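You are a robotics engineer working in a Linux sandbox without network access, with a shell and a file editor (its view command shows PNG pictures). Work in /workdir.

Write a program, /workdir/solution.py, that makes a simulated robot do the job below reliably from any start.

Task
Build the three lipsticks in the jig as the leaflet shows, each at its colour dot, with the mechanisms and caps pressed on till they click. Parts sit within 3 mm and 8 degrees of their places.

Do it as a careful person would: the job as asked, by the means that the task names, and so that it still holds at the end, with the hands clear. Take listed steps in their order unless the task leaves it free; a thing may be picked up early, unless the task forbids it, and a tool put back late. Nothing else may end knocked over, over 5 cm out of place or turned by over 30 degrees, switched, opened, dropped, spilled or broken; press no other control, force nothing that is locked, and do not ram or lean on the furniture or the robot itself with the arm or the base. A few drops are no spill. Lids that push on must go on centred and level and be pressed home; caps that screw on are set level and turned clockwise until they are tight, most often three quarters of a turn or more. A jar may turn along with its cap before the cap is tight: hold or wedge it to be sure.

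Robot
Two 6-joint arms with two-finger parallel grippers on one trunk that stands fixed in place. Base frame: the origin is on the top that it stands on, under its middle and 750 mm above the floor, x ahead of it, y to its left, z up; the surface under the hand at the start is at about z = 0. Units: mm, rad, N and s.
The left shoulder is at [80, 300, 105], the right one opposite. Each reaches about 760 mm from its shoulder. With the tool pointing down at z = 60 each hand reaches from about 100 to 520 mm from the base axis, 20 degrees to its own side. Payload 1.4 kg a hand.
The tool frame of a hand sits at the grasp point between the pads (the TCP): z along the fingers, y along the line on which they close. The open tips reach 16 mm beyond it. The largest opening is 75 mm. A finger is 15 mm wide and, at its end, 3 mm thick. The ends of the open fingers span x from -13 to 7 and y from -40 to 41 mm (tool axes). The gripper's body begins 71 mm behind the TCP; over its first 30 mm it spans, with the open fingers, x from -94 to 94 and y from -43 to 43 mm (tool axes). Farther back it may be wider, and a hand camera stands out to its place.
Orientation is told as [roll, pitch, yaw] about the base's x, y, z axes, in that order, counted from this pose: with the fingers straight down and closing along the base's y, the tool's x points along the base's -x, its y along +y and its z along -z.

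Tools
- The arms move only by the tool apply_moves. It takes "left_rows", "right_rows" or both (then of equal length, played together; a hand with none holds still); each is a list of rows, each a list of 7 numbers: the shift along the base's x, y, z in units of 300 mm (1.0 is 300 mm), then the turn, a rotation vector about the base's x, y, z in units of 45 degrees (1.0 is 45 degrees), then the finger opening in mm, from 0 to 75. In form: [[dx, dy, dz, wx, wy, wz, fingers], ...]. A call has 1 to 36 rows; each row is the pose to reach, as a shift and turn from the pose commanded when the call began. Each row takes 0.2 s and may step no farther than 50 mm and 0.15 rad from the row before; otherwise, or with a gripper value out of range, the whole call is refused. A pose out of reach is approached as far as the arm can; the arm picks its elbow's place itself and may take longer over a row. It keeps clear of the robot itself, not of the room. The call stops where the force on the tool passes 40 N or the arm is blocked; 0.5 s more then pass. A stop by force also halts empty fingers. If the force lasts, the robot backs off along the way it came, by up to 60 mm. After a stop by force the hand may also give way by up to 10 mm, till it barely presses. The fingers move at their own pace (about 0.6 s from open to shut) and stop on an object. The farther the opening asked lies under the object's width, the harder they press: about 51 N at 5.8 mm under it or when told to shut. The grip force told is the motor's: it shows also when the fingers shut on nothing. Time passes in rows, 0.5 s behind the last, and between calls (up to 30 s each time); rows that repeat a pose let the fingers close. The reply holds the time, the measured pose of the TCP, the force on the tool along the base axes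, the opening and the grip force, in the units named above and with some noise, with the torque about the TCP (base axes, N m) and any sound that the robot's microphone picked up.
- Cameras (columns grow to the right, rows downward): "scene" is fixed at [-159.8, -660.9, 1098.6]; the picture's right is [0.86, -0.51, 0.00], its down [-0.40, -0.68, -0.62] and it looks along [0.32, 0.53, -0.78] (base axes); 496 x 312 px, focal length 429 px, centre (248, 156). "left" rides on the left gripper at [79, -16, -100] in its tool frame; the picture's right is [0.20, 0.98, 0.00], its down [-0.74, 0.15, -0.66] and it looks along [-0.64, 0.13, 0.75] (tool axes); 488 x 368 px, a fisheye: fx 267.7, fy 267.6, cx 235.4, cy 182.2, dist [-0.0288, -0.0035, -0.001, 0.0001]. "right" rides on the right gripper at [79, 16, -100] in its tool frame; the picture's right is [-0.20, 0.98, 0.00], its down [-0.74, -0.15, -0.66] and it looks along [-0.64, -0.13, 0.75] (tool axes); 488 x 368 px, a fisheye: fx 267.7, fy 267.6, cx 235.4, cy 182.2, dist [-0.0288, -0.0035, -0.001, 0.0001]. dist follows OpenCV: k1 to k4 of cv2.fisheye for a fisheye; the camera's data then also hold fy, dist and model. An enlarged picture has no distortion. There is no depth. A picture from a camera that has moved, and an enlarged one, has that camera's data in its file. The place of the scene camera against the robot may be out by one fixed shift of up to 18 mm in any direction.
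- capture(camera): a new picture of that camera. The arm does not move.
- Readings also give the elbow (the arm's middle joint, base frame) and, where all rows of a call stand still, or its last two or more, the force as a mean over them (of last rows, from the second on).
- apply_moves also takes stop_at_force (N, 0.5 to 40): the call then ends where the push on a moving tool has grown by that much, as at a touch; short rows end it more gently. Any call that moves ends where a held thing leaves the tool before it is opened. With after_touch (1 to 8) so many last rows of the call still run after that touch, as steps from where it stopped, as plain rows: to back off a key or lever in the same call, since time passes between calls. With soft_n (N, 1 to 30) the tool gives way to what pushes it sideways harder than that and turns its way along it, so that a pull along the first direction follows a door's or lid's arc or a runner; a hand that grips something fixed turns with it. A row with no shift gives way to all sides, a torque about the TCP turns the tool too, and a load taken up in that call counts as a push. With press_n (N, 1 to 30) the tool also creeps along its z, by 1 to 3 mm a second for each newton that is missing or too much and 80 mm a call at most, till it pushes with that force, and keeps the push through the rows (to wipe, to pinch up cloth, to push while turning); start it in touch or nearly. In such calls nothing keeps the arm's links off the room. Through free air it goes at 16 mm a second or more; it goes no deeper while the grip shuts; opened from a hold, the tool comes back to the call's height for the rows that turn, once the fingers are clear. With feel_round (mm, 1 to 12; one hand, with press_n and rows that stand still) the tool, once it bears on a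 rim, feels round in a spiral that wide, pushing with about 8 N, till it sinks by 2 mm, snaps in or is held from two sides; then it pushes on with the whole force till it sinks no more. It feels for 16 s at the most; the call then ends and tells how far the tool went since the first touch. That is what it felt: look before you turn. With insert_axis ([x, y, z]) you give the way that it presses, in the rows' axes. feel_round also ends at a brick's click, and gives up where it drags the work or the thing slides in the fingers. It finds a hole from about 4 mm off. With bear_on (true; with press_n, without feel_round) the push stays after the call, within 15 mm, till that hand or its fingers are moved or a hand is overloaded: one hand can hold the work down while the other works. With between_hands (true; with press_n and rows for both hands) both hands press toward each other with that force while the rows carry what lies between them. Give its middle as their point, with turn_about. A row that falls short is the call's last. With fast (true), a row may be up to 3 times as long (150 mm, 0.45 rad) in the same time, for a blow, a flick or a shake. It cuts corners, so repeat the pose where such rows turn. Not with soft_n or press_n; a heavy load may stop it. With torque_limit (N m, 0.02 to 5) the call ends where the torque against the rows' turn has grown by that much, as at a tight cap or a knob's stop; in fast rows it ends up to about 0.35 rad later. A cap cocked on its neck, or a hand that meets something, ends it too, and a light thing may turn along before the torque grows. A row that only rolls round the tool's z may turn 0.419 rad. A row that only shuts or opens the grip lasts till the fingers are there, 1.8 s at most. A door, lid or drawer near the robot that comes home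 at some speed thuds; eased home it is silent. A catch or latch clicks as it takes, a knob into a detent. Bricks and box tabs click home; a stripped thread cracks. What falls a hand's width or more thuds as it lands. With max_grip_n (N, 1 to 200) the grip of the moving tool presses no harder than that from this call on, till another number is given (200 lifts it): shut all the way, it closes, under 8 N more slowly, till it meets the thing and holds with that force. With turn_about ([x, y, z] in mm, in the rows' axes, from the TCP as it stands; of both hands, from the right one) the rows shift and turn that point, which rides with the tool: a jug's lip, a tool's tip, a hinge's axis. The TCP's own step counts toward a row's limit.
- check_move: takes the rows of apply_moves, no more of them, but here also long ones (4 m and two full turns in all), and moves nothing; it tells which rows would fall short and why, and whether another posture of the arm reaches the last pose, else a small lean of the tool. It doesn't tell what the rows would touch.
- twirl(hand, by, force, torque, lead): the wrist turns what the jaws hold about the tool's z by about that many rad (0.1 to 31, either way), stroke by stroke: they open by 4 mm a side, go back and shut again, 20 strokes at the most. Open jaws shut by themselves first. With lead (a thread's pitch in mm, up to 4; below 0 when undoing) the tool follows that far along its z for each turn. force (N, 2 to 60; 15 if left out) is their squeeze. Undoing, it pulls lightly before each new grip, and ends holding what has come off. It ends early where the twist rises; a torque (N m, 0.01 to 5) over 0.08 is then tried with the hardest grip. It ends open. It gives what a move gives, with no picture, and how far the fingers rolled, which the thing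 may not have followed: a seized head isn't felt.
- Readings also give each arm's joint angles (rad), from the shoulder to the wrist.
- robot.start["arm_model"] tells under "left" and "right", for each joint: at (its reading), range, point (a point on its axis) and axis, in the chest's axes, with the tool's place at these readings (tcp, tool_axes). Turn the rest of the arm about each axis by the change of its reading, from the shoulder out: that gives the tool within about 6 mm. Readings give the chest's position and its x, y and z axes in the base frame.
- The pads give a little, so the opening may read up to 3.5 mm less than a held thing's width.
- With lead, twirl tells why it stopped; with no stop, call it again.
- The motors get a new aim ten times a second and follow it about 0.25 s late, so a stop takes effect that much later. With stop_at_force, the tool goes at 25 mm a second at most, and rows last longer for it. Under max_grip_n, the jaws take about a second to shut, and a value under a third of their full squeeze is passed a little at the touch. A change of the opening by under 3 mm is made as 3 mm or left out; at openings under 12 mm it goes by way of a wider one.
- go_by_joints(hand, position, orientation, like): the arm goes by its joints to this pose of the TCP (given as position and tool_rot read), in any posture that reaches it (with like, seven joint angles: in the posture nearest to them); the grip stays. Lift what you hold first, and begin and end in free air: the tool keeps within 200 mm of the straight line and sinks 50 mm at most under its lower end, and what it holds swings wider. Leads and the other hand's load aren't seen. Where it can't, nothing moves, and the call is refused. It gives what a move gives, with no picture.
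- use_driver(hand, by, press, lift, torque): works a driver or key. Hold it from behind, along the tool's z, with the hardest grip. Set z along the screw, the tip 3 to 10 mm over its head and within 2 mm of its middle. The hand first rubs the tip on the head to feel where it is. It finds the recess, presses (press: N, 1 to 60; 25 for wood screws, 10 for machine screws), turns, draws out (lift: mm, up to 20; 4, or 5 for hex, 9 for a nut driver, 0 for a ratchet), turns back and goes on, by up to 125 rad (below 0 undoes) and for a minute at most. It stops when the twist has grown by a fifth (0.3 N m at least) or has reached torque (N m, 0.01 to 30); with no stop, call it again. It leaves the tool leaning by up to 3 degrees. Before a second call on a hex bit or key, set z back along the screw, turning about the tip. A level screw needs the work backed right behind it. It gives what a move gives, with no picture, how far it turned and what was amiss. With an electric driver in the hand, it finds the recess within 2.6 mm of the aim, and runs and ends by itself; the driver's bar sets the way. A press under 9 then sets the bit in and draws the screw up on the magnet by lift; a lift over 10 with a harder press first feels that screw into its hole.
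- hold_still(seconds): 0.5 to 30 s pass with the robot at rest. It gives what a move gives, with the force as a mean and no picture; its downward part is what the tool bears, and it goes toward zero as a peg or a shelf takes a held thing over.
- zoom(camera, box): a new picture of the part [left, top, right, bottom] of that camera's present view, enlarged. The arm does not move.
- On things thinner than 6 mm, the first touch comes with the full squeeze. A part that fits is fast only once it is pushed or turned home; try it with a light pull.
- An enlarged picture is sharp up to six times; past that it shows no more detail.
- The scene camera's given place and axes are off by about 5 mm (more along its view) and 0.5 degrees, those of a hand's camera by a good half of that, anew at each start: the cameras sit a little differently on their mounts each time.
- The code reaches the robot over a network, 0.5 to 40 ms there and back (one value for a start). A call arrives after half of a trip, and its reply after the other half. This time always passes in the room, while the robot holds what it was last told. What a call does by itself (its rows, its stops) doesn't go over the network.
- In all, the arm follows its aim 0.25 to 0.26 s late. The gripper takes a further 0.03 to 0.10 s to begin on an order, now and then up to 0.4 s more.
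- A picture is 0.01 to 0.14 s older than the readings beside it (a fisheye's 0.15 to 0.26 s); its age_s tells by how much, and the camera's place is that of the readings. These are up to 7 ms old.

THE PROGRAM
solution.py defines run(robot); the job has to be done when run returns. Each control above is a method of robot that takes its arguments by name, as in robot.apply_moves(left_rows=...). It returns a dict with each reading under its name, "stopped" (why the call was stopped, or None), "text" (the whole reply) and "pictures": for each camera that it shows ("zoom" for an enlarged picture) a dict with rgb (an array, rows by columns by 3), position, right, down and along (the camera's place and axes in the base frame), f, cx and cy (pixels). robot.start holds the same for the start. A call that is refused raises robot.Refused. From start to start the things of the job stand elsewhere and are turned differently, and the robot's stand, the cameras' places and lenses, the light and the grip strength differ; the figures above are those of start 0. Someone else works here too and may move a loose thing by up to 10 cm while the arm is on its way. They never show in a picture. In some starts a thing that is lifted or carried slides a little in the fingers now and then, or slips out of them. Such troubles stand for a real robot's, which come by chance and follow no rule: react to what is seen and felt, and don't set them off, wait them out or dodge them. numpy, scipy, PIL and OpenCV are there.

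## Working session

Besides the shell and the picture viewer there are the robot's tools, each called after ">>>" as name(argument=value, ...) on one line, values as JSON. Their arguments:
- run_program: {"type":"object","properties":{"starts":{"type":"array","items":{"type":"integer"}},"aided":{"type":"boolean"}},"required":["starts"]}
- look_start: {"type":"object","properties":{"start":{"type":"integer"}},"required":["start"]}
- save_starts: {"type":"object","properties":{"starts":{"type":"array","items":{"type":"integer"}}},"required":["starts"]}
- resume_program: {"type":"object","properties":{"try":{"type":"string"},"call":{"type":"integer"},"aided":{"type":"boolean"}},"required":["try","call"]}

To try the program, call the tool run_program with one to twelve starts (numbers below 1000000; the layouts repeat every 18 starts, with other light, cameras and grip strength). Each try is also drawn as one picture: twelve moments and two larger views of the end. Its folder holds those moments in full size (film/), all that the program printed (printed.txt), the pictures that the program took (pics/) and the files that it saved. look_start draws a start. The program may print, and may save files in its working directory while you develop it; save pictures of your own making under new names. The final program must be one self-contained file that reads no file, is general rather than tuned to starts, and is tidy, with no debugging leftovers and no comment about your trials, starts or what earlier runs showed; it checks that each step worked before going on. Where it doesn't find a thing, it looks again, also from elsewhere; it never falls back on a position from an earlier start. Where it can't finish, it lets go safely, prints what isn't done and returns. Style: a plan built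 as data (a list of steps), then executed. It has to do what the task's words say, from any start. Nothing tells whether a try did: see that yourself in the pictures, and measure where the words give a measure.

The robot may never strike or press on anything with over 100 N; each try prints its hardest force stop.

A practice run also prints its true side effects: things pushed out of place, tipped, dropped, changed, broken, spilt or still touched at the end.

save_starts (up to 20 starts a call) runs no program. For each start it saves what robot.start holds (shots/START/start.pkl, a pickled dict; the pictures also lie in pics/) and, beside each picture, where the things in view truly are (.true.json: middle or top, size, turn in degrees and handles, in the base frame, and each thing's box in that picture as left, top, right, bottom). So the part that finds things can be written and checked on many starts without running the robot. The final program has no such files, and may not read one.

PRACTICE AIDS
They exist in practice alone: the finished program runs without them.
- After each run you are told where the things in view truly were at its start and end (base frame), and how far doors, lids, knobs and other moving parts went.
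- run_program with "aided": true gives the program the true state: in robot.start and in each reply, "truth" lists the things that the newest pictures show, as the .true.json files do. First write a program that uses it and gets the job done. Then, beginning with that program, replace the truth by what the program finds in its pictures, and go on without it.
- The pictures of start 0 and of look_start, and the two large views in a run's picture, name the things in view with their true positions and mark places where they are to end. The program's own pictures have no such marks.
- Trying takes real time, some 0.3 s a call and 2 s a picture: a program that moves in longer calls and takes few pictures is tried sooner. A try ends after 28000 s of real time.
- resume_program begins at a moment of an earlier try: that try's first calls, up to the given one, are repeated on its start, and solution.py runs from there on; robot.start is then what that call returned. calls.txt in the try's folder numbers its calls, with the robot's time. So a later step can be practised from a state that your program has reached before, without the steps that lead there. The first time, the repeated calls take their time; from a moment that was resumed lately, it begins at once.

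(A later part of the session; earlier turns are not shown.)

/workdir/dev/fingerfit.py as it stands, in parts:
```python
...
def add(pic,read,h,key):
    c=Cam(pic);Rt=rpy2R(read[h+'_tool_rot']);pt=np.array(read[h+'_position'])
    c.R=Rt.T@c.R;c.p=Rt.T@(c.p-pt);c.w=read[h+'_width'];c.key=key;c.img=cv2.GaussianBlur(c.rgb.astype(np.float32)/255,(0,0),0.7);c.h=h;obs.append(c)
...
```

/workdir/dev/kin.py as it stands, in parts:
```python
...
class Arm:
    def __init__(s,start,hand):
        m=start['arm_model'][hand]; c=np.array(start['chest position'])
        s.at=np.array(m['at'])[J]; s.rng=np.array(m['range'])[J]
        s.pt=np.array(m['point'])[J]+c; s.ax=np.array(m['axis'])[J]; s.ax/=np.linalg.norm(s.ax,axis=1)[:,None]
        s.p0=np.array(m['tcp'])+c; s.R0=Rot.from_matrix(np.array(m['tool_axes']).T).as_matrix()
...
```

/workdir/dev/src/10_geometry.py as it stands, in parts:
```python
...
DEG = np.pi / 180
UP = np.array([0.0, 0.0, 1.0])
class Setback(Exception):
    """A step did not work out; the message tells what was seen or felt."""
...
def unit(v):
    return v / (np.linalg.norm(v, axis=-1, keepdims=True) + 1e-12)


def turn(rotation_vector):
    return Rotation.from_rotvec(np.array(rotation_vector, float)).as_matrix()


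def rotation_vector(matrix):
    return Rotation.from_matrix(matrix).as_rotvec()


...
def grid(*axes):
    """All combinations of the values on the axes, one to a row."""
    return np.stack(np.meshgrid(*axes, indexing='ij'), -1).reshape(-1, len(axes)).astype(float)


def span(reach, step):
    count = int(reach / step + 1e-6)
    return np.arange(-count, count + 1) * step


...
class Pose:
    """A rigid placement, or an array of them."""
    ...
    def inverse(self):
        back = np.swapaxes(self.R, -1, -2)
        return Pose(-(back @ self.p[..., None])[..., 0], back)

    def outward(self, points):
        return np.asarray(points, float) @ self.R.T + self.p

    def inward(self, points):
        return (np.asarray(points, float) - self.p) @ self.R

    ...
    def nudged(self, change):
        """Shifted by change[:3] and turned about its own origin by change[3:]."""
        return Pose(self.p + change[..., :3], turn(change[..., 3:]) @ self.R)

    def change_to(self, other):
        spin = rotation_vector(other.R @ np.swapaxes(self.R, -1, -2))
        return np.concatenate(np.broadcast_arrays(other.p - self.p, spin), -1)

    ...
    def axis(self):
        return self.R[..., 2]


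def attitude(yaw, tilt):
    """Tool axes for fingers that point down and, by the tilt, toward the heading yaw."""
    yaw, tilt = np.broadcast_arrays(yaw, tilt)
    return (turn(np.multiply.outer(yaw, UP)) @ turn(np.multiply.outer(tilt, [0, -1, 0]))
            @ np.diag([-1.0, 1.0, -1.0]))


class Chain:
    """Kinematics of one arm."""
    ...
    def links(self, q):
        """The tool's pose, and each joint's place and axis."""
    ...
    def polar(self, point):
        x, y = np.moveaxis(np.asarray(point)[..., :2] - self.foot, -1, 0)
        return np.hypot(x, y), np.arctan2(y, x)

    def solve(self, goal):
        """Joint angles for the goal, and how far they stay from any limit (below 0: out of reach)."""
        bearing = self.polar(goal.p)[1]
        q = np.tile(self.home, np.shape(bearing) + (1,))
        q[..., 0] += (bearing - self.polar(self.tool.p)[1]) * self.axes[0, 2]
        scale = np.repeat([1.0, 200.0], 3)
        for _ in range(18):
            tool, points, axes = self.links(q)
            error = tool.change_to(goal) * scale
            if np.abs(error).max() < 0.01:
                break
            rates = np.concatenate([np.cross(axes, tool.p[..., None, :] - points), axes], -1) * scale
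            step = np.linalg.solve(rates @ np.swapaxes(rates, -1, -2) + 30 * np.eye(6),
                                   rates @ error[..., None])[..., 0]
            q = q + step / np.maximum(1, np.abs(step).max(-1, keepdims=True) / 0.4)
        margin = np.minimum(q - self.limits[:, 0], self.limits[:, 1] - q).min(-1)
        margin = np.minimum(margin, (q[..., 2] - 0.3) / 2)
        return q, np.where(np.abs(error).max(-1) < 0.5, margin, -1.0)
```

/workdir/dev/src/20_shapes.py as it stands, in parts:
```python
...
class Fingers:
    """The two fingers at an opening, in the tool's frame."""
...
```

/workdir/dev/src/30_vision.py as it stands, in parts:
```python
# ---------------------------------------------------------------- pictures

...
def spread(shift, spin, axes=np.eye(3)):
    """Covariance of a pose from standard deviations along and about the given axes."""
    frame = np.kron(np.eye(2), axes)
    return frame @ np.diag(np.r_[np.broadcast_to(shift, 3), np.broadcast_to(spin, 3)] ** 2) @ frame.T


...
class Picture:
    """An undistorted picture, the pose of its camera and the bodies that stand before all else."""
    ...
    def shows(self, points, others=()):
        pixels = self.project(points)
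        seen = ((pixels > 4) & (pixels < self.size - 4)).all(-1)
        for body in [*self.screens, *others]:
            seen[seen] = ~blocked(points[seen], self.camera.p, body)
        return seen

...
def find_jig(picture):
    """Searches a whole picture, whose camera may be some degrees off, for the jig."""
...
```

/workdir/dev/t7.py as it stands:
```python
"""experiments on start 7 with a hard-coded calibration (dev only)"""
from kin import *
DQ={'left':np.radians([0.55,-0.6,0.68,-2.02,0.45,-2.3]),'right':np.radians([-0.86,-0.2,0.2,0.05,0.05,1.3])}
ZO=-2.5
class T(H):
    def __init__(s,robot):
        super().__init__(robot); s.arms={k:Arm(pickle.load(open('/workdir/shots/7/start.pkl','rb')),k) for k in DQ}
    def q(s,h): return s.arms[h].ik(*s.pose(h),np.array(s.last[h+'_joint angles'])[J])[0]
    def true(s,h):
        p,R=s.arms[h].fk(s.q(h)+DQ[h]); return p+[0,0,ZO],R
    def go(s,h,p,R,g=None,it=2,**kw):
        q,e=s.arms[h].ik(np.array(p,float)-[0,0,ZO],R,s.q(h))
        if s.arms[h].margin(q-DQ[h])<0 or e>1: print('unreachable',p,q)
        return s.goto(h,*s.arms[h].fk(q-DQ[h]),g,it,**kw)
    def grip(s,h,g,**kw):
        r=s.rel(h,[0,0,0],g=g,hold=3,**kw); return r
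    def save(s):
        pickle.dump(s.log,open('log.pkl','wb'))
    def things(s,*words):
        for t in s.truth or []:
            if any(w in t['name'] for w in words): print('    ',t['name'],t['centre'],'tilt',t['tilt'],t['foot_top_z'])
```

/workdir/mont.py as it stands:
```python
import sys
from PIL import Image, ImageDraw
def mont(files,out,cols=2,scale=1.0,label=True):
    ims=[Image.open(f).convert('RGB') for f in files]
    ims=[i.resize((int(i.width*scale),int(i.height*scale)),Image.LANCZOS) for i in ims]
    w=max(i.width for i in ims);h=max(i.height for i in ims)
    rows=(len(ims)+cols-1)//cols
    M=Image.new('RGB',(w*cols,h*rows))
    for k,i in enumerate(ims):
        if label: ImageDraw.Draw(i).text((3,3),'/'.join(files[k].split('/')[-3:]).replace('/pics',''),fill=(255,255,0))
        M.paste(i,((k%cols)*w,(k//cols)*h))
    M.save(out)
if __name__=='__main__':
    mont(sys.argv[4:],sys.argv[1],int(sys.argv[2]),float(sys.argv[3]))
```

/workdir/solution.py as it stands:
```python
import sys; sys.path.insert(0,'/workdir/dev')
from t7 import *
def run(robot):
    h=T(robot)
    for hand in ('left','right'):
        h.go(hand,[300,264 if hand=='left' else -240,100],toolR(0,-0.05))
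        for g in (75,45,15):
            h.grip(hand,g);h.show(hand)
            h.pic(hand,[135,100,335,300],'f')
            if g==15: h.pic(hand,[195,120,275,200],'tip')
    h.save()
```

View /tmp/m.png

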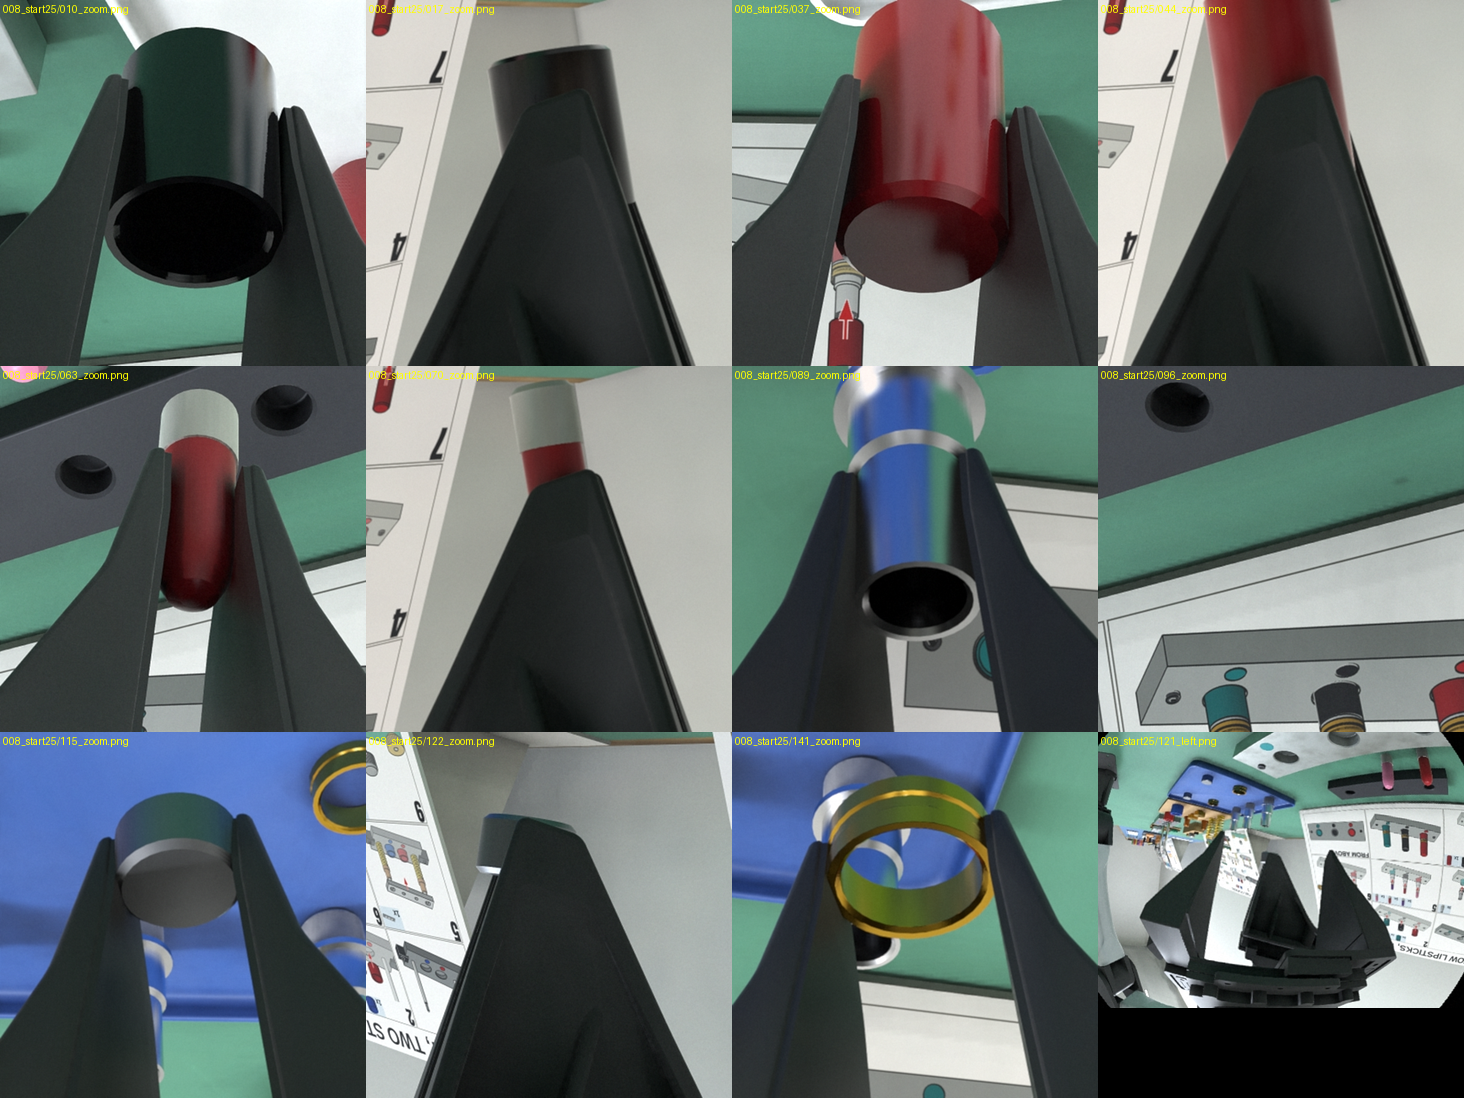

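```bash
cd /workdir && cat > dev/src/40_arm.py <<'EOF'
# ---------------------------------------------------------------- arms

def camera_pose(data):
    axes = np.c_[data['right'], data['down'], data['along']]
    return Pose(data['position'], turn(rotation_vector(axes)))


def ball(centre, radius):
    """Points that mark out a ball, to be framed in a picture."""
    return centre + radius * unit(grid([-1, 0, 1], [-1, 0, 1], [-1, 0, 1]))


class Arm:
    """One arm. Its poses are the true ones as far as they are known: the readings corrected by
    the joints' offsets and by their sag under the hand's weight."""
    CRUISE = 138.0
    WIDE = 75.0

    def __init__(self, robot, side):
        self.robot, self.side, self.inward = robot, side, -1 if side == 'left' else 1
        self.chain = Chain(robot.start['arm_model'][side], robot.start['chest position'])
        self.reply, self.lens = robot.start, robot.start['pictures'][side]
        self.nominal = self.mount = self.told.inverse() @ camera_pose(self.lens)
        self.errors, self.opening = np.zeros((2, 6)), self.WIDE

    def reading(self, name):
        return np.array(self.reply[f'{self.side}_{name}'], float)

    @property
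    def told(self):
        spin = Rotation.from_euler('xyz', self.reading('tool_rot')).as_matrix()
        return Pose(self.reading('position'), spin @ attitude(0.0, 0.0))

    @property
    def pose(self):
        return self.true_pose(self.chain.solve(self.told)[0], self.errors)

    def play(self, q, errors):
        """How far each joint truly stands beyond its reading."""
        tool, points, axes = self.chain.links(q)
        weight = (tool @ Pose([-30, 0, -110])).p[..., None, :]
        return errors[0] - errors[1] * (np.cross(weight - points, UP) * axes).sum(-1) / 100

    def true_pose(self, q, errors):
        return self.chain.links(q + self.play(q, errors))[0]

    def joints_for(self, poses):
        """The joint readings at which the tool has these poses, and their margin to any limit."""
        q, solved = self.chain.solve(poses)
        q = q - self.play(q, self.errors)
        return q, np.where(solved, self.chain.margin(q), -1.0)

    def send(self, changes, **options):
        rows = [[*change[:3] / 300, *change[3:] / (45 * DEG), self.opening] for change in changes]
        self.reply = self.robot.apply_moves(**{f'{self.side}_rows': np.array(rows).tolist()}, **options)
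        return self.reply

    def follow(self, poses, **options):
        """Moves through the poses and rests at the last. Returns why it was stopped, if it was."""
        wanted = self.chain.links(self.joints_for(poses)[0])[0]
        done = 0
        while done < len(wanted.p):
            ahead = np.vstack([np.zeros(6), self.told.change_to(wanted[done:done + 18])])
            rows = []
            for a, b in zip(ahead, ahead[1:]):
                count = int(max(np.linalg.norm((b - a)[:3]) / 45, np.linalg.norm((b - a)[3:]) / 0.14)) + 1
                rows += list(np.linspace(a, b, count + 1)[1:])
            if self.send(rows + rows[-1:], **options)['stopped']:
                return self.reply['stopped']
            done += 18
        return None

    def glide(self, goal, step=30.0, **options):
        """Moves straight to the goal."""
        start = self.pose
        change = start.change_to(goal)
        count = int(max(np.linalg.norm(change[:3]) / step, np.linalg.norm(change[3:]) / 0.11)) + 1
        return self.follow(start.nudged(np.linspace(0, change, count + 1)[1:]), **options)

    def settle(self, goal, tolerance=0.8):
        """Glides to the goal, and again until the soft joints have come near enough."""
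        for _ in range(4):
            stopped = self.glide(goal)
            if stopped:
                raise Setback(f'the {self.side} arm was stopped: {stopped}')
            miss = self.pose.change_to(goal)
            if np.linalg.norm(miss[:3]) < tolerance and np.linalg.norm(miss[3:]) < tolerance * DEG:
                return
        if np.linalg.norm(miss[:3]) > tolerance + 4:
            raise Setback(f'the {self.side} arm stays {np.linalg.norm(miss[:3]):.0f} mm short of its goal')

    def raised(self, pose, height=CRUISE):
        """The pose lifted to a height, leaning outward as little as the wrist then needs."""
        bearing = self.chain.polar(pose.p)[1]
        leans = np.arange(0, 41, 4) * DEG
        changes = np.c_[np.tile(UP * max(0.0, height - pose.p[2]), (len(leans), 1)),
                        np.outer(leans, [np.sin(bearing), -np.cos(bearing), 0])]
        options = pose.nudged(changes)
        return options[np.argmax(np.minimum(self.joints_for(options)[1], 0.04))]

    def arc(self, start, goal):
        """Poses from start to goal that swing round the arm's foot."""
        ends = []
        for pose in (start, goal):
            radius, bearing = self.chain.polar(pose.p)
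            spin = turn(-UP * bearing) @ pose.R @ attitude(0.0, 0.0)
            ends.append([radius, bearing, pose.p[2], *Rotation.from_matrix(spin).as_euler('zyx')])
        change = np.abs(np.subtract(*ends))
        length = np.linalg.norm([change[0], change[1] * max(ends[0][0], ends[1][0]), change[2]])
        count = int(max(length / 35, (change[1] + np.linalg.norm(change[3:])) / 0.13)) + 1
        radius, bearing, height, *angles = np.linspace(*ends, count + 1)[1:].T
        spin = Rotation.from_euler('zyx', np.transpose(angles)).as_matrix()
        return Pose(np.c_[self.chain.foot + (radius * [np.cos(bearing), np.sin(bearing)]).T, height],
                    turn(np.outer(bearing, UP)) @ spin @ attitude(0.0, 0.0))

    def rise(self):
        """Goes straight up to where the hand and its load clear everything on the table."""
        here = self.pose
        if here.p[2] < self.CRUISE - 6:
            self.glide(self.raised(here))

    def travel(self, goal, tolerance=4.0):
        """Rises, swings over and comes down on the goal."""
        self.rise()
        stopped = self.follow(self.arc(self.pose, self.raised(goal)))
        if stopped:
            raise Setback(f'the {self.side} arm was stopped on its way: {stopped}')
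        if np.linalg.norm(self.pose.change_to(goal) * np.repeat([1, 1 / DEG], 3)) > tolerance:
            self.settle(goal, tolerance)

    def set_fingers(self, opening):
        self.opening = opening
        self.send(np.zeros((3, 6)))
        return float(self.reading('width'))

    def look(self, points):
        """An enlarged picture that holds the points. It carries the tool's pose and the joint readings."""
        local = (self.pose @ self.mount).inward(points)
        angle = np.arctan2(np.hypot(*local[:, :2].T), local[:, 2])[:, None]
        pixels = [self.lens['cx'], self.lens['cy']] + self.lens['f'] * angle * unit(local[:, :2])
        size = np.array(self.lens['rgb'].shape[1::-1])
        low = np.clip(pixels.min(0), 0, size - 30)
        high = np.clip(pixels.max(0), low + 30, size)
        self.reply = self.robot.zoom(camera=self.side, box=[*map(float, low), *map(float, high)])
        data = self.reply['pictures']['zoom']
        q = self.chain.solve(camera_pose(data) @ self.nominal.inverse())[0]
        tool = self.true_pose(q, self.errors)
        picture = Picture(data, tool @ self.mount, [Body(Fingers(float(self.reading('width'))), tool)])
        picture.tool, picture.joints = tool, q
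        return picture


EOF
python3 - <<'EOF'
import re
p='/workdir/dev/src/10_geometry.py'
s=open(p).read()
s=s.replace('''        """Joint angles for the goal, and how far they stay from any limit (below 0: out of reach)."""''','''        """Joint angles for the goal, limits aside, and whether they meet it."""''')
s=s.replace('''        margin = np.minimum(q - self.limits[:, 0], self.limits[:, 1] - q).min(-1)
        margin = np.minimum(margin, (q[..., 2] - 0.3) / 2)
        return q, np.where(np.abs(error).max(-1) < 0.5, margin, -1.0)
''','''        return q, np.abs(error).max(-1) < 0.5

    def margin(self, q):
        """How far the joints stay from their limits."""
        return np.minimum(q - self.limits[:, 0], self.limits[:, 1] - q).min(-1)

''')
open(p,'w').write(s)
EOF
cat > dev/mk.py <<'EOF'
"""mk.py [tail.py] -> solution.py ; without a tail the final program"""
import sys,glob
src=''.join(open(f).read().rstrip('\n')+'\n\n\n' for f in sorted(glob.glob('/workdir/dev/src/*.py'))).rstrip('\n')+'\n'
open('/workdir/dev/sol.py','w').write(src)
for t in sys.argv[1:]: src+='\n\n'+open(t).read()
open('/workdir/solution.py','w').write(src)
print(len(src.splitlines()),'lines')
EOF
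python3 dev/mk.py && cd dev && python3 - <<'EOF'
from sol import *
import pickle,time
class R: start=pickle.load(open('../shots/7/start.pkl','rb'))
for side in ('left','right'):
    a=Arm(R,side); print(a.nominal.p,a.pose.p,a.chain.solve(a.told), a.reading('joint angles'))
r,z,t=grid(np.arange(100,640,40),np.arange(10,300,10),np.arange(-40,61,10)).T
t0=time.time()
q,m=a.joints_for(Pose(np.c_[60+r,-300+0*r,z],attitude(0*r,t*DEG)))
print(time.time()-t0,len(r))
print('tilt  ',*[f'{x:8d}' for x in range(100,640,40)])
for tt in range(-40,61,10):
    out=[]
    for rr in range(100,640,40):
        k=(t==tt)&(r==rr)&(m>0.03)
        out.append(f'{z[k].min():.0f}-{z[k].max():.0f}' if k.any() else '-')
    print(f'{tt:6d}',*[f'{x:>8s}' for x in out])
k=(t==10)&(z==50); print(np.c_[r[k],q[k].round(2)])
EOF
```

```text
603 lines
[ 78.12098424 -16.0995737  -99.77081511] [396.39994774 297.10000234 114.09995715] (array([0.00680902, 0.44981787, 1.31943333, 1.39818607, 1.56862908,
       0.00678694]), np.True_) [0.007 0.45  0.    1.319 1.398 1.569 0.007]
[ 78.01321892  16.897889   -99.43871993] [ 397.89957512 -297.10011001  121.1999859 ] (array([0.00542667, 0.45812737, 1.27924714, 1.43025409, 1.56665145,
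       0.00554435]), np.True_) [0.007 0.457 0.    1.281 1.429 1.567 0.005]
0.27330565452575684 4466
tilt        100      140      180      220      260      300      340      380      420      460      500      540      580      620
   -40    10-80    10-70    10-50    10-20        -        -        -        -        -        -        -        -        -        -
   -30    10-90    10-90    10-80    10-60    10-40        -        -        -        -        -        -        -        -        -
   -20   10-110   10-110   10-110   10-100    10-80    10-60    10-20        -        -        -        -        -        -        -
   -10   10-120   10-130   10-140   10-130   10-120   10-110    10-90    10-50        -        -        -        -        -        -
     0   10-140   10-150   10-160   10-170   10-170   10-160   10-140   10-120    10-80    10-20        -        -        -        -
    10   10-160   10-180   10-200   10-200   10-210   10-200   10-190   10-170   10-150   10-110    10-40        -        -        -
    20   10-180   10-210   10-230   10-240   10-250   10-250   10-240   10-230   10-210   10-180   10-130    10-50        -        -
    30   10-210   10-250   10-270   10-290   10-290   10-290   10-290   10-280   10-260   10-240   10-200   10-140    10-70        -
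    40   30-250   10-290   10-290   10-290   10-290   10-290   10-290   10-290   10-290   10-290   10-260   10-220   10-160    10-80
    50  110-290   50-290   10-290   10-290   10-290   10-290   10-290   10-290   10-290   10-290   10-290   10-280   10-230   10-180
    60  170-290  130-290   50-290   40-290   30-290   10-290   10-290   10-290   10-290   10-290   10-290   10-290   10-290   10-250
[[ 1.00e+02 -0.00e+00 -7.00e-01  2.56e+00  1.11e+00  1.57e+00 -0.00e+00]
 [ 1.40e+02 -0.00e+00 -5.00e-01  2.48e+00  9.90e-01  1.57e+00 -0.00e+00]
 [ 1.80e+02 -0.00e+00 -3.20e-01  2.38e+00  9.10e-01  1.57e+00 -0.00e+00]
 [ 2.20e+02 -0.00e+00 -1.50e-01  2.25e+00  8.70e-01  1.57e+00 -0.00e+00]
 [ 2.60e+02 -0.00e+00  0.00e+00  2.11e+00  8.60e-01  1.57e+00 -0.00e+00]
 [ 3.00e+02 -0.00e+00  1.50e-01  1.95e+00  8.70e-01  1.57e+00 -0.00e+00]
 [ 3.40e+02 -0.00e+00  3.00e-01  1.77e+00  9.00e-01  1.57e+00 -0.00e+00]
 [ 3.80e+02 -0.00e+00  4.50e-01  1.56e+00  9.60e-01  1.57e+00 -0.00e+00]
 [ 4.20e+02 -0.00e+00  6.10e-01  1.31e+00  1.05e+00  1.57e+00 -0.00e+00]
 [ 4.60e+02 -0.00e+00  8.00e-01  9.90e-01  1.18e+00  1.57e+00 -0.00e+00]
 [ 5.00e+02 -0.00e+00  1.20e+00  2.40e-01  1.53e+00  1.57e+00 -0.00e+00]
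 [ 5.40e+02 -0.00e+00  1.10e+00  4.80e-01  1.37e+00  1.57e+00 -0.00e+00]
 [ 5.80e+02 -0.00e+00  1.12e+00  4.80e-01  1.35e+00  1.57e+00  0.00e+00]
 [ 6.20e+02 -0.00e+00  1.13e+00  4.80e-01  1.34e+00  1.57e+00  0.00e+00]]
```

```bash
cd /workdir && cat > dev/src/50_room.py <<'EOF'
# ---------------------------------------------------------------- the room

@dataclass(eq=False)
class Part:
    kind: str
    colour: str
    pose: Pose
    support: float = 1.0

    @property
    def shape(self):
        return SHAPES[self.kind]

    @property
    def body(self):
        return Body(self.shape, self.pose)

    @property
    def middle(self):
        return self.pose.outward(self.shape.middle)

    def __str__(self):
        return f'{self.colour} {self.kind}'.strip()


def hand_points(opening):
    """Points on the outside of the fingers, the gripper's body and the camera, in the tool's frame."""
    z, across, out, side = grid([17, 12, 6, -2, -11, -25, -45], np.linspace(0, 1, 5), [0, 1], [-1, 1]).T
    thick = np.interp(z, [-45, -11, 17], [21, 7.5, 3])
    fingers = np.c_[5.5 + across * (0.9 * z - 27), side * (opening / 2 + out * thick), z]
    return np.vstack([fingers, grid([-94, -44, 8], [-50, 0, 50], [-71, -130]), ball([86, 0, -108], 36)])


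class Room:
    """What is known of the table: the jig, the parts that lie about and the three stacks in the jig."""
    LEAFLET_GAP, LEAFLET_LEAN, LEAFLET_REACH, WALL_GAP = 175.0, 15 * DEG, 235.0, 560.0

    def __init__(self, arms):
        self.arms, self.jig, self.loose, self.stacks = arms, None, [], [[], [], []]
        self.holes = {}

    def parts(self):
        return self.loose + [part for stack in self.stacks for part in stack]

    def furniture_gap(self, points):
        """Distance of the points from the leaflet, the wall and the robot's own trunk and feet."""
        x, y, z = np.moveaxis(points - self.jig.p * [1, 1, 0], -1, 0)
        leaflet = (self.LEAFLET_GAP - x) * np.cos(self.LEAFLET_LEAN) + z * np.sin(self.LEAFLET_LEAN)
        gaps = [np.maximum(leaflet, abs(y) - self.LEAFLET_REACH), self.WALL_GAP - y,
                np.linalg.norm(points[..., :2] + 0.2 * points[..., 2:] * [1, 0], axis=-1) - 40]
        gaps += [np.linalg.norm(points[..., :2] - arm.chain.foot, axis=-1) - 45 for arm in self.arms]
        return np.min(gaps, 0)

    def clutter_gap(self, points, skip=()):
        """Distance of the points from the parts, each taken as a column that stands on the table."""
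        gap = np.full(points.shape[:-1], 99.0)
        for part in self.parts():
            if part not in skip:
                upright = abs(part.pose.axis[2]) > 0.9
                radius = part.shape.radius if upright else part.shape.reach
                top = part.middle[2] + (part.shape.height / 2 if upright else part.shape.radius)
                beside = np.linalg.norm(points[..., :2] - part.middle[:2], axis=-1) - radius
                gap = np.minimum(gap, np.maximum(beside, points[..., 2] - top))
        return gap

    def viewpoint(self, arm, target, swing=0.0, tilt=10 * DEG, distance=270.0):
        """A safe pose near the wanted kind that shows the target clear of the fingers, and its cost."""
        swings, tilts, distances = grid(span(90, 15) * DEG, np.arange(0, 51, 10) * DEG, np.arange(220, 521, 30)).T
        R = attitude(arm.chain.polar(target)[1] + swings, tilts)
        ray = unit(np.array([-0.3, -arm.mount.p[1] / 300, 1.0]))
        poses = Pose(target - (R @ (arm.mount.p + distances[:, None] * ray)[..., None])[..., 0], R)
        cost = (((swings - swing) / (50 * DEG)) ** 2 + ((tilts - tilt) / (20 * DEG)) ** 2
                + ((distances - distance) / 60) ** 2)
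        points = (poses[:, None] @ Pose(hand_points(arm.WIDE))).p
        radius, bearing = arm.chain.polar(poses.p)
        safe = ((arm.joints_for(poses)[1] > 0.05) & (poses.p[:, 2] > arm.CRUISE - 5) & (radius > 150)
                & (abs(bearing) < 85 * DEG) & (self.furniture_gap(points).min(-1) > 30))
        cost = np.where(safe, cost, np.inf)
        return poses[np.argmin(cost)], cost.min()

    def make_way_for(self, arm):
        """Draws the other arm back to its own side."""
        other = self.arms[arm is self.arms[0]]
        for bearing in -other.inward * np.array([40, 25, 10, 0]) * DEG:
            place = np.r_[other.chain.foot + 190 * np.array([np.cos(bearing), np.sin(bearing)]), 180]
            rest = Pose(place, attitude(bearing, 15 * DEG))
            if self.jig is not None and self.furniture_gap(rest.outward(hand_points(arm.WIDE))).min() > 20:
                break
        if np.linalg.norm(other.pose.p - rest.p) > 40:
            other.travel(rest, tolerance=30)


# ---------------------------------------------------------------- calibration

Sighting = namedtuple('Sighting', 'joints jig whiten')


class Calibration:
    """Finds each camera's place on its hand from the fingers, and the errors of the joints and
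    the place of the jig from sightings of the jig."""
    ERRORS = np.array([[1.2, 1.2, 1.2, 2.0, 2.0, 2.0], [0.01, 0.2, 0.3, 0.4, 0.8, 0.01]]) * DEG

    def __init__(self, room):
        self.room, self.fingers, self.sightings = room, {}, {arm: [] for arm in room.arms}

    def measure_mount(self, arm):
        picture = arm.look(arm.pose.outward(grid([-30, 8], [-58, 58], [-25, 22])))
        fingers = Body(picture.screens.pop().shape, Pose(np.zeros(3)))
        picture.camera = arm.nominal
        changes = np.pad(grid(span(9, 0.6), span(7, 0.6), span(9, 0.6)), ((0, 0), (0, 3)))
        fit = picture.fit([fingers], spread(4.0, 0.4 * DEG), changes=changes)
        if fit.support < 0.4:
            raise Setback(f'the {arm.side} camera does not show its fingers clearly')
        self.fingers[arm] = fit.pose, np.linalg.cholesky(fit.covariance + spread(0.3, 0.1 * DEG))
        arm.mount = fit.pose.inverse() @ arm.nominal

    def add(self, arm, picture, fit):
        to_camera = np.kron(np.eye(2), picture.camera.R.T)
        covariance = to_camera @ (fit.covariance + spread(0.5, 0.2 * DEG)) @ to_camera.T
        self.sightings[arm].append(Sighting(picture.joints, picture.camera.inverse() @ fit.pose,
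                                            np.linalg.inv(np.linalg.cholesky(covariance))))
        if self.room.jig is None:
            self.room.jig = Pose([*fit.pose.p[:2], JIG.TOP])
        self.solve()

    def solve(self):
        arms = [arm for arm in self.room.arms if self.sightings[arm]]
        near = self.room.jig.p

        def unpack(x):
            own = [(block[:12].reshape(2, 6) * self.ERRORS,
                    self.fingers[arm][0].nudged(self.fingers[arm][1] @ block[12:]).inverse() @ arm.nominal)
                   for arm, block in zip(arms, x[3:].reshape(-1, 18))]
            return Pose(near + [100 * x[0], 100 * x[1], 0], turn(UP * x[2])), own

        def misfit(x):
            jig, own = unpack(x)
            misses = [x]
            for arm, (errors, mount) in zip(arms, own):
                joints, seen, whiten = zip(*self.sightings[arm])
                seen = Pose([pose.p for pose in seen], np.array([pose.R for pose in seen]))
                miss = ((arm.true_pose(np.array(joints), errors) @ mount).inverse() @ jig).change_to(seen)
                miss = (np.array(whiten) @ miss[..., None]).ravel()
                misses.append(miss / (1 + (miss / 3) ** 2) ** 0.25)
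            return np.concatenate(misses)

        self.room.jig, own = unpack(least_squares(misfit, np.zeros(3 + 18 * len(arms)), ftol=1e-4).x)
        for arm, (errors, mount) in zip(arms, own):
            arm.errors, arm.mount = errors, mount

    def sight(self, arm, points):
        """Looks for the jig in a picture of the points, and learns from it if it shows."""
        picture = arm.look(points)
        fit = find_jig(picture)
        if fit.support < 0.55 or fit.count < 150:
            return None
        self.add(arm, picture, fit)
        return picture, fit

    def discover(self):
        for bearing, arm in product(np.array([35, 0, 65]) * DEG, self.room.arms):
            self.room.make_way_for(arm)
            bearing = bearing * arm.inward
            place = np.r_[arm.chain.foot + 210 * np.array([np.cos(bearing), np.sin(bearing)]), 190]
            arm.travel(Pose(place, attitude(bearing, 15 * DEG)), tolerance=20)
            if arm not in self.fingers:
                self.measure_mount(arm)
            if self.sight(arm, arm.pose.outward(grid([-140, 60], [-200, 200], [200]))):
                return
        raise Setback('the jig is nowhere to be seen')

    def perform(self, arm):
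        """Sights the jig from several sides."""
        self.room.make_way_for(arm)
        for swing, tilt, distance in [(0, 20, 330), (-50, 10, 270), (0, 0, 250), (50, 10, 270), (0, 40, 300)]:
            pose, cost = self.room.viewpoint(arm, self.room.jig.p, swing * DEG, tilt * DEG, distance)
            if cost < np.inf:
                arm.travel(pose, tolerance=20)
                if arm not in self.fingers:
                    self.measure_mount(arm)
                self.sight(arm, self.room.jig.outward(JIG.CORNERS * 1.25))


EOF
cat > dev/tail_rec.py <<'EOF'
# ---- development only: recording
import pickle, time as _time
_VIEWS = []
_look = Arm.look
def _rec_look(self, points):
    pic = _look(self, points)
    d = self.reply['pictures']['zoom']
    pic.index = len(_VIEWS)
    pic.rgb = d['rgb']
    _VIEWS.append(dict(side=self.side, f=d['f'], cx=d['cx'], cy=d['cy'], jpg=cv2.imencode('.png', d['rgb'])[1], cam=(pic.camera.p, pic.camera.R),
                       tool=(pic.tool.p, pic.tool.R), q=pic.joints, width=float(self.reading('width')), truth=self.reply.get('truth'), tag=_TAG[0]))
    return pic
_TAG = ['']
Arm.look = _rec_look
def _save(**more):
    pickle.dump(dict(views=_VIEWS, **more), open('views.pkl', 'wb'))
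np.set_printoptions(suppress=True, precision=2, linewidth=170)
EOF
cat > dev/tail_survey.py <<'EOF'
def run(robot):
    arms = [Arm(robot, s) for s in ('left', 'right')]
    room = Room(arms); cal = Calibration(room)
    _add = cal.add
    def add(arm, pic, fit):
        before = None if room.jig is None else room.jig.change_to(fit.pose) / np.repeat([1, DEG], 3)
        _add(arm, pic, fit)
        print(pic.index, arm.side, 'sup %.2f n %d' % (fit.support, fit.count), 'miss', before, 'jig', room.jig.p, flush=True)
    cal.add = add
    try:
        _TAG[0] = 'cal'
        cal.discover()
        for arm in arms:
            cal.perform(arm)
            print(arm.side, arm.errors.ravel() / DEG, arm.nominal.change_to(arm.mount) / np.repeat([1, DEG], 3))
        _TAG[0] = 'survey'
        spots = [np.array([x, room.jig.p[1] + y, 20.]) for k, y in enumerate([-340, -170, 0, 170, 340]) for x in [110, 270, 430][::1 - 2 * (k % 2)]]
        for spot in spots:
            (pose, cost), arm = min(((room.viewpoint(a, spot), a) for a in arms), key=lambda o: o[0][1])
            print('spot', spot, arm.side, round(cost, 1), pose.p)
            if cost < np.inf:
                room.make_way_for(arm)
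                arm.travel(pose, tolerance=20)
                arm.look(spot + grid([-85, 85], [-90, 90], [-20, 30]))
        print('clock', arm.reply['clock'])
    finally:
        _save(jig=(room.jig.p, room.jig.R) if room.jig is not None else None)
EOF
python3 dev/mk.py dev/tail_rec.py dev/tail_survey.py
```

```text
834 lines
```

>>> run_program(starts=[7], aided=true)

```text
start 7: the program crashed; ended at 6 s after 5 calls; force stops 0; side effects: none; picture: runs/011_start7/film.png
truly, at the start (base frame, mm): red lipstick base middle [249.0, 255.0, 19.0], turned -81.0 degrees; steel weight middle [255.0, -187.0, 10.0], turned -89.0 degrees; pink dummy bullet middle [340.0, 46.0, 20.0], turned 75.0 degrees; gold collar middle [309.0, 264.0, 9.0], turned -81.0 degrees; black lipstick base middle [258.0, 199.0, 19.0], turned -81.0 degrees; steel weight middle [256.0, -243.0, 10.0], turned -89.0 degrees; red dummy bullet middle [339.0, 88.0, 20.0], turned 145.0 degrees; gold collar middle [315.0, -186.0, 9.0], turned -89.0 degrees; teal lipstick base middle [240.0, 310.0, 19.0], turned -81.0 degrees; steel weight middle [257.0, -299.0, 10.0], turned -89.0 degrees; purple dummy bullet middle [90.0, -11.0, 20.0], turned -21.0 degrees; gold collar middle [317.0, -298.0, 9.0], turned -89.0 degrees; silver mechanism middle [375.0, -185.0, 31.0], turned -89.0 degrees; red lipstick cap middle [377.0, 218.0, 24.0], turned -81.0 degrees; silver mechanism middle [376.0, -241.0, 31.0], turned -89.0 degrees; black lipstick cap middle [359.0, 329.0, 24.0], turned -81.0 degrees
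truly, at the end (base frame, mm): red lipstick base middle [249.0, 255.0, 19.0], turned -81.0 degrees; steel weight middle [255.0, -187.0, 10.0], turned -89.0 degrees; pink dummy bullet middle [340.0, 46.0, 20.0], turned 75.0 degrees; gold collar middle [309.0, 264.0, 9.0], turned -81.0 degrees; black lipstick base middle [258.0, 199.0, 19.0], turned -81.0 degrees; steel weight middle [256.0, -243.0, 10.0], turned -89.0 degrees; red dummy bullet middle [339.0, 88.0, 20.0], turned 145.0 degrees; gold collar middle [315.0, -186.0, 9.0], turned -89.0 degrees; teal lipstick base middle [240.0, 310.0, 19.0], turned -81.0 degrees; steel weight middle [257.0, -299.0, 10.0], turned -89.0 degrees; purple dummy bullet middle [90.0, -11.0, 20.0], turned -21.0 degrees; gold collar middle [317.0, -298.0, 9.0], turned -89.0 degrees; silver mechanism middle [375.0, -185.0, 31.0], turned -89.0 degrees; red lipstick cap middle [377.0, 218.0, 24.0], turned -81.0 degrees; silver mechanism middle [376.0, -241.0, 31.0], turned -89.0 degrees; black lipstick cap middle [359.0, 329.0, 24.0], turned -81.0 degrees
Traceback (most recent call last):
  File "solution.py", line 819, in run
    cal.discover()
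    ~~~~~~~~~~~~^^
  File "solution.py", line 772, in discover
    self.measure_mount(arm)
    ~~~~~~~~~~~~~~~~~~^^^^^
  File "solution.py", line 712, in measure_mount
    picture = arm.look(arm.pose.outward(grid([-30, 8], [-58, 58], [-25, 22])))
  File "solution.py", line 794, in _rec_look
    pic = _look(self, points)
  File "solution.py", line 601, in look
    picture = Picture(data, tool @ self.mount, [Body(Fingers(float(self.reading('width'))), tool)])
                                                                   ~~~~~~~~~~~~^^^^^^^^^
  File "solution.py", line 480, in reading
    return np.array(self.reply[f'{self.side}_{name}'], float)
                    ~~~~~~~~~~^^^^^^^^^^^^^^^^^^^^^^^
KeyError: 'left_width'
```

```bash
cd /workdir && wc -l dev/src/*.py && python3 - <<'EOF'
p='/workdir/dev/src/40_arm.py'
s=open(p).read()
s=s.replace('''        self.reply = self.robot.zoom(camera=self.side, box=[*map(float, low), *map(float, high)])
        data = self.reply['pictures']['zoom']
''','''        data = self.robot.zoom(camera=self.side, box=[*map(float, low), *map(float, high)])['pictures']['zoom']
''')
open(p,'w').write(s)
EOF
cat > dev/tail_rec.py <<'EOF'
# ---- development only: recording
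import pickle, time as _time
_VIEWS, _TAG, _LAST = [], [''], {}
class _Spy:
    def __init__(s, robot): s.r, s.start = robot, robot.start
    def __getattr__(s, name):
        def call(**kw):
            out = getattr(s.r, name)(**kw); _LAST[name] = out
            if out.get('truth'): _LAST['truth'] = out['truth']
            return out
        return call
_look = Arm.look
def _rec_look(self, points):
    pic = _look(self, points)
    r = _LAST['zoom']; d = r['pictures']['zoom']
    pic.index = len(_VIEWS)
    pic.rgb = d['rgb']
    _VIEWS.append(dict(side=self.side, f=d['f'], cx=d['cx'], cy=d['cy'], png=cv2.imencode('.png', d['rgb'])[1], cam=(pic.camera.p, pic.camera.R),
                       tool=(pic.tool.p, pic.tool.R), q=pic.joints, width=float(self.reading('width')), truth=r.get('truth'), tag=_TAG[0]))
    return pic
Arm.look = _rec_look
def _save(**more):
    pickle.dump(dict(views=_VIEWS, **more), open('views.pkl', 'wb'))
np.set_printoptions(suppress=True, precision=2, linewidth=170)
EOF
sed -i 's/^def run(robot):/def run(robot):\n    robot = _Spy(robot)/' dev/tail_survey.py; python3 dev/mk.py dev/tail_rec.py dev/tail_survey.py
```

```text
  149 dev/src/10_geometry.py
  123 dev/src/20_shapes.py
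  182 dev/src/30_vision.py
  152 dev/src/40_arm.py
  183 dev/src/50_room.py
  789 total
841 lines
```

>>> run_program(starts=[7], aided=true)

```text
start 7: the program ran to its end; ended at 103 s after 67 calls; force stops 0; side effects: none; picture: runs/012_start7/film.png
truly, at the start (base frame, mm): red lipstick base middle [249.0, 255.0, 19.0], turned -81.0 degrees; steel weight middle [255.0, -187.0, 10.0], turned -89.0 degrees; pink dummy bullet middle [340.0, 46.0, 20.0], turned 75.0 degrees; gold collar middle [309.0, 264.0, 9.0], turned -81.0 degrees; black lipstick base middle [258.0, 199.0, 19.0], turned -81.0 degrees; steel weight middle [256.0, -243.0, 10.0], turned -89.0 degrees; red dummy bullet middle [339.0, 88.0, 20.0], turned 145.0 degrees; gold collar middle [315.0, -186.0, 9.0], turned -89.0 degrees; teal lipstick base middle [240.0, 310.0, 19.0], turned -81.0 degrees; steel weight middle [257.0, -299.0, 10.0], turned -89.0 degrees; purple dummy bullet middle [90.0, -11.0, 20.0], turned -21.0 degrees; gold collar middle [317.0, -298.0, 9.0], turned -89.0 degrees; silver mechanism middle [375.0, -185.0, 31.0], turned -89.0 degrees; red lipstick cap middle [377.0, 218.0, 24.0], turned -81.0 degrees; silver mechanism middle [376.0, -241.0, 31.0], turned -89.0 degrees; black lipstick cap middle [359.0, 329.0, 24.0], turned -81.0 degrees
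truly, at the end (base frame, mm): red lipstick base middle [249.0, 255.0, 19.0], turned -81.0 degrees; steel weight middle [255.0, -187.0, 10.0], turned -89.0 degrees; pink dummy bullet middle [340.0, 46.0, 20.0], turned 75.0 degrees; gold collar middle [309.0, 264.0, 9.0], turned -81.0 degrees; black lipstick base middle [258.0, 199.0, 19.0], turned -81.0 degrees; steel weight middle [256.0, -243.0, 10.0], turned -89.0 degrees; red dummy bullet middle [339.0, 88.0, 20.0], turned 145.0 degrees; gold collar middle [315.0, -186.0, 9.0], turned -89.0 degrees; teal lipstick base middle [240.0, 310.0, 19.0], turned -81.0 degrees; steel weight middle [257.0, -299.0, 10.0], turned -89.0 degrees; purple dummy bullet middle [90.0, -11.0, 20.0], turned -21.0 degrees; gold collar middle [317.0, -298.0, 9.0], turned -89.0 degrees; silver mechanism middle [375.0, -185.0, 31.0], turned -89.0 degrees; red lipstick cap middle [377.0, 218.0, 24.0], turned -81.0 degrees; silver mechanism middle [376.0, -241.0, 31.0], turned -89.0 degrees; black lipstick cap middle [359.0, 329.0, 24.0], turned -81.0 degrees
1 left sup 0.91 n 356 miss None jig [293.67  33.6   20.  ]
2 left sup 0.92 n 356 miss [-2.14 -2.16  1.26 -0.47  0.33 -0.01] jig [287.77  34.47  20.  ]
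3 left sup 0.89 n 267 miss [-1.42 -1.07 -0.46 -0.54  1.03 -0.02] jig [287.44  34.9   20.  ]
4 left sup 0.93 n 353 miss [1.51 0.67 1.43 0.13 0.42 0.44] jig [289.28  35.23  20.  ]
5 left sup 0.89 n 356 miss [-0.09 -0.98  0.58  0.02 -0.21 -0.34] jig [289.03  34.31  20.  ]
6 left sup 0.88 n 356 miss [-0.51  0.39 -0.2   0.08  0.51  0.26] jig [288.91  34.32  20.  ]
left [ 0.   -1.29  0.46 -1.56  1.16 -1.71  0.    0.28 -0.03  0.03 -0.3   0.  ] [ 2.23  0.6  -1.83 -0.17 -0.2   0.11]
8 right sup 0.85 n 356 miss [-7.13 -1.61  1.03  0.1   0.26  1.07] jig [287.87  33.33  20.  ]
9 right sup 0.88 n 356 miss [-0.39 -1.34 -1.96  0.04 -0.45  0.12] jig [285.28  30.92  20.  ]
10 right sup 0.87 n 352 miss [-1.91  1.14  0.15  0.11  0.26  0.25] jig [286.21  31.38  20.  ]
11 right sup 0.85 n 280 miss [-0.31  1.33 -0.87  0.49  0.22  0.16] jig [285.86  31.13  20.  ]
12 right sup 0.77 n 356 miss [-0.61  0.17  2.08  0.01  0.2  -0.22] jig [285.34  30.47  20.  ]
right [-0.21  0.2  -0.17 -0.25  0.68  1.46 -0.   -0.06  0.13 -0.08 -0.45 -0.  ] [ 1.8  -0.75 -0.74  0.02 -0.01 -0.17]
spot [ 110.   -309.53   20.  ] left 2.4 [ 130.75 -204.62  147.34]
spot [ 270.   -309.53   20.  ] right 0.4 [ 277.92 -313.18  158.96]
spot [ 430.   -309.53   20.  ] right 0.0 [ 400.32 -310.49  185.02]
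spot [ 430.   -139.53   20.  ] right 0.3 [ 377.61 -164.12  177.36]
spot [ 270.   -139.53   20.  ] right 0.0 [ 247.48 -158.89  185.02]
spot [ 110.   -139.53   20.  ] left 0.3 [105.2  -82.78 176.23]
spot [110.    30.47  20.  ] left 0.0 [106.35  59.22 183.74]
spot [270.    30.47  20.  ] left 0.0 [253.53  54.31 183.74]
spot [430.    30.47  20.  ] left 0.3 [384.97  65.33 176.23]
spot [430.   200.47  20.  ] left 0.3 [375.46 216.88 176.23]
spot [270.   200.47  20.  ] left 0.1 [257.37 209.95 156.97]
spot [110.   200.47  20.  ] right 0.3 [105.95 142.74 177.36]
spot [110.   370.47  20.  ] right 4.5 [139.25 216.93 139.21]
spot [270.   370.47  20.  ] left 0.2 [254.36 372.68 156.97]
spot [430.   370.47  20.  ] left 0.0 [401.26 366.71 183.74]
clock 103.3
```

```bash
cd /workdir && ls runs/012_start7/pics/*zoom.png | wc -l && python3 mont.py /tmp/m.png 5 0.65 $(ls runs/012_start7/pics/*zoom.png | tail -15)
```

```text
28
```

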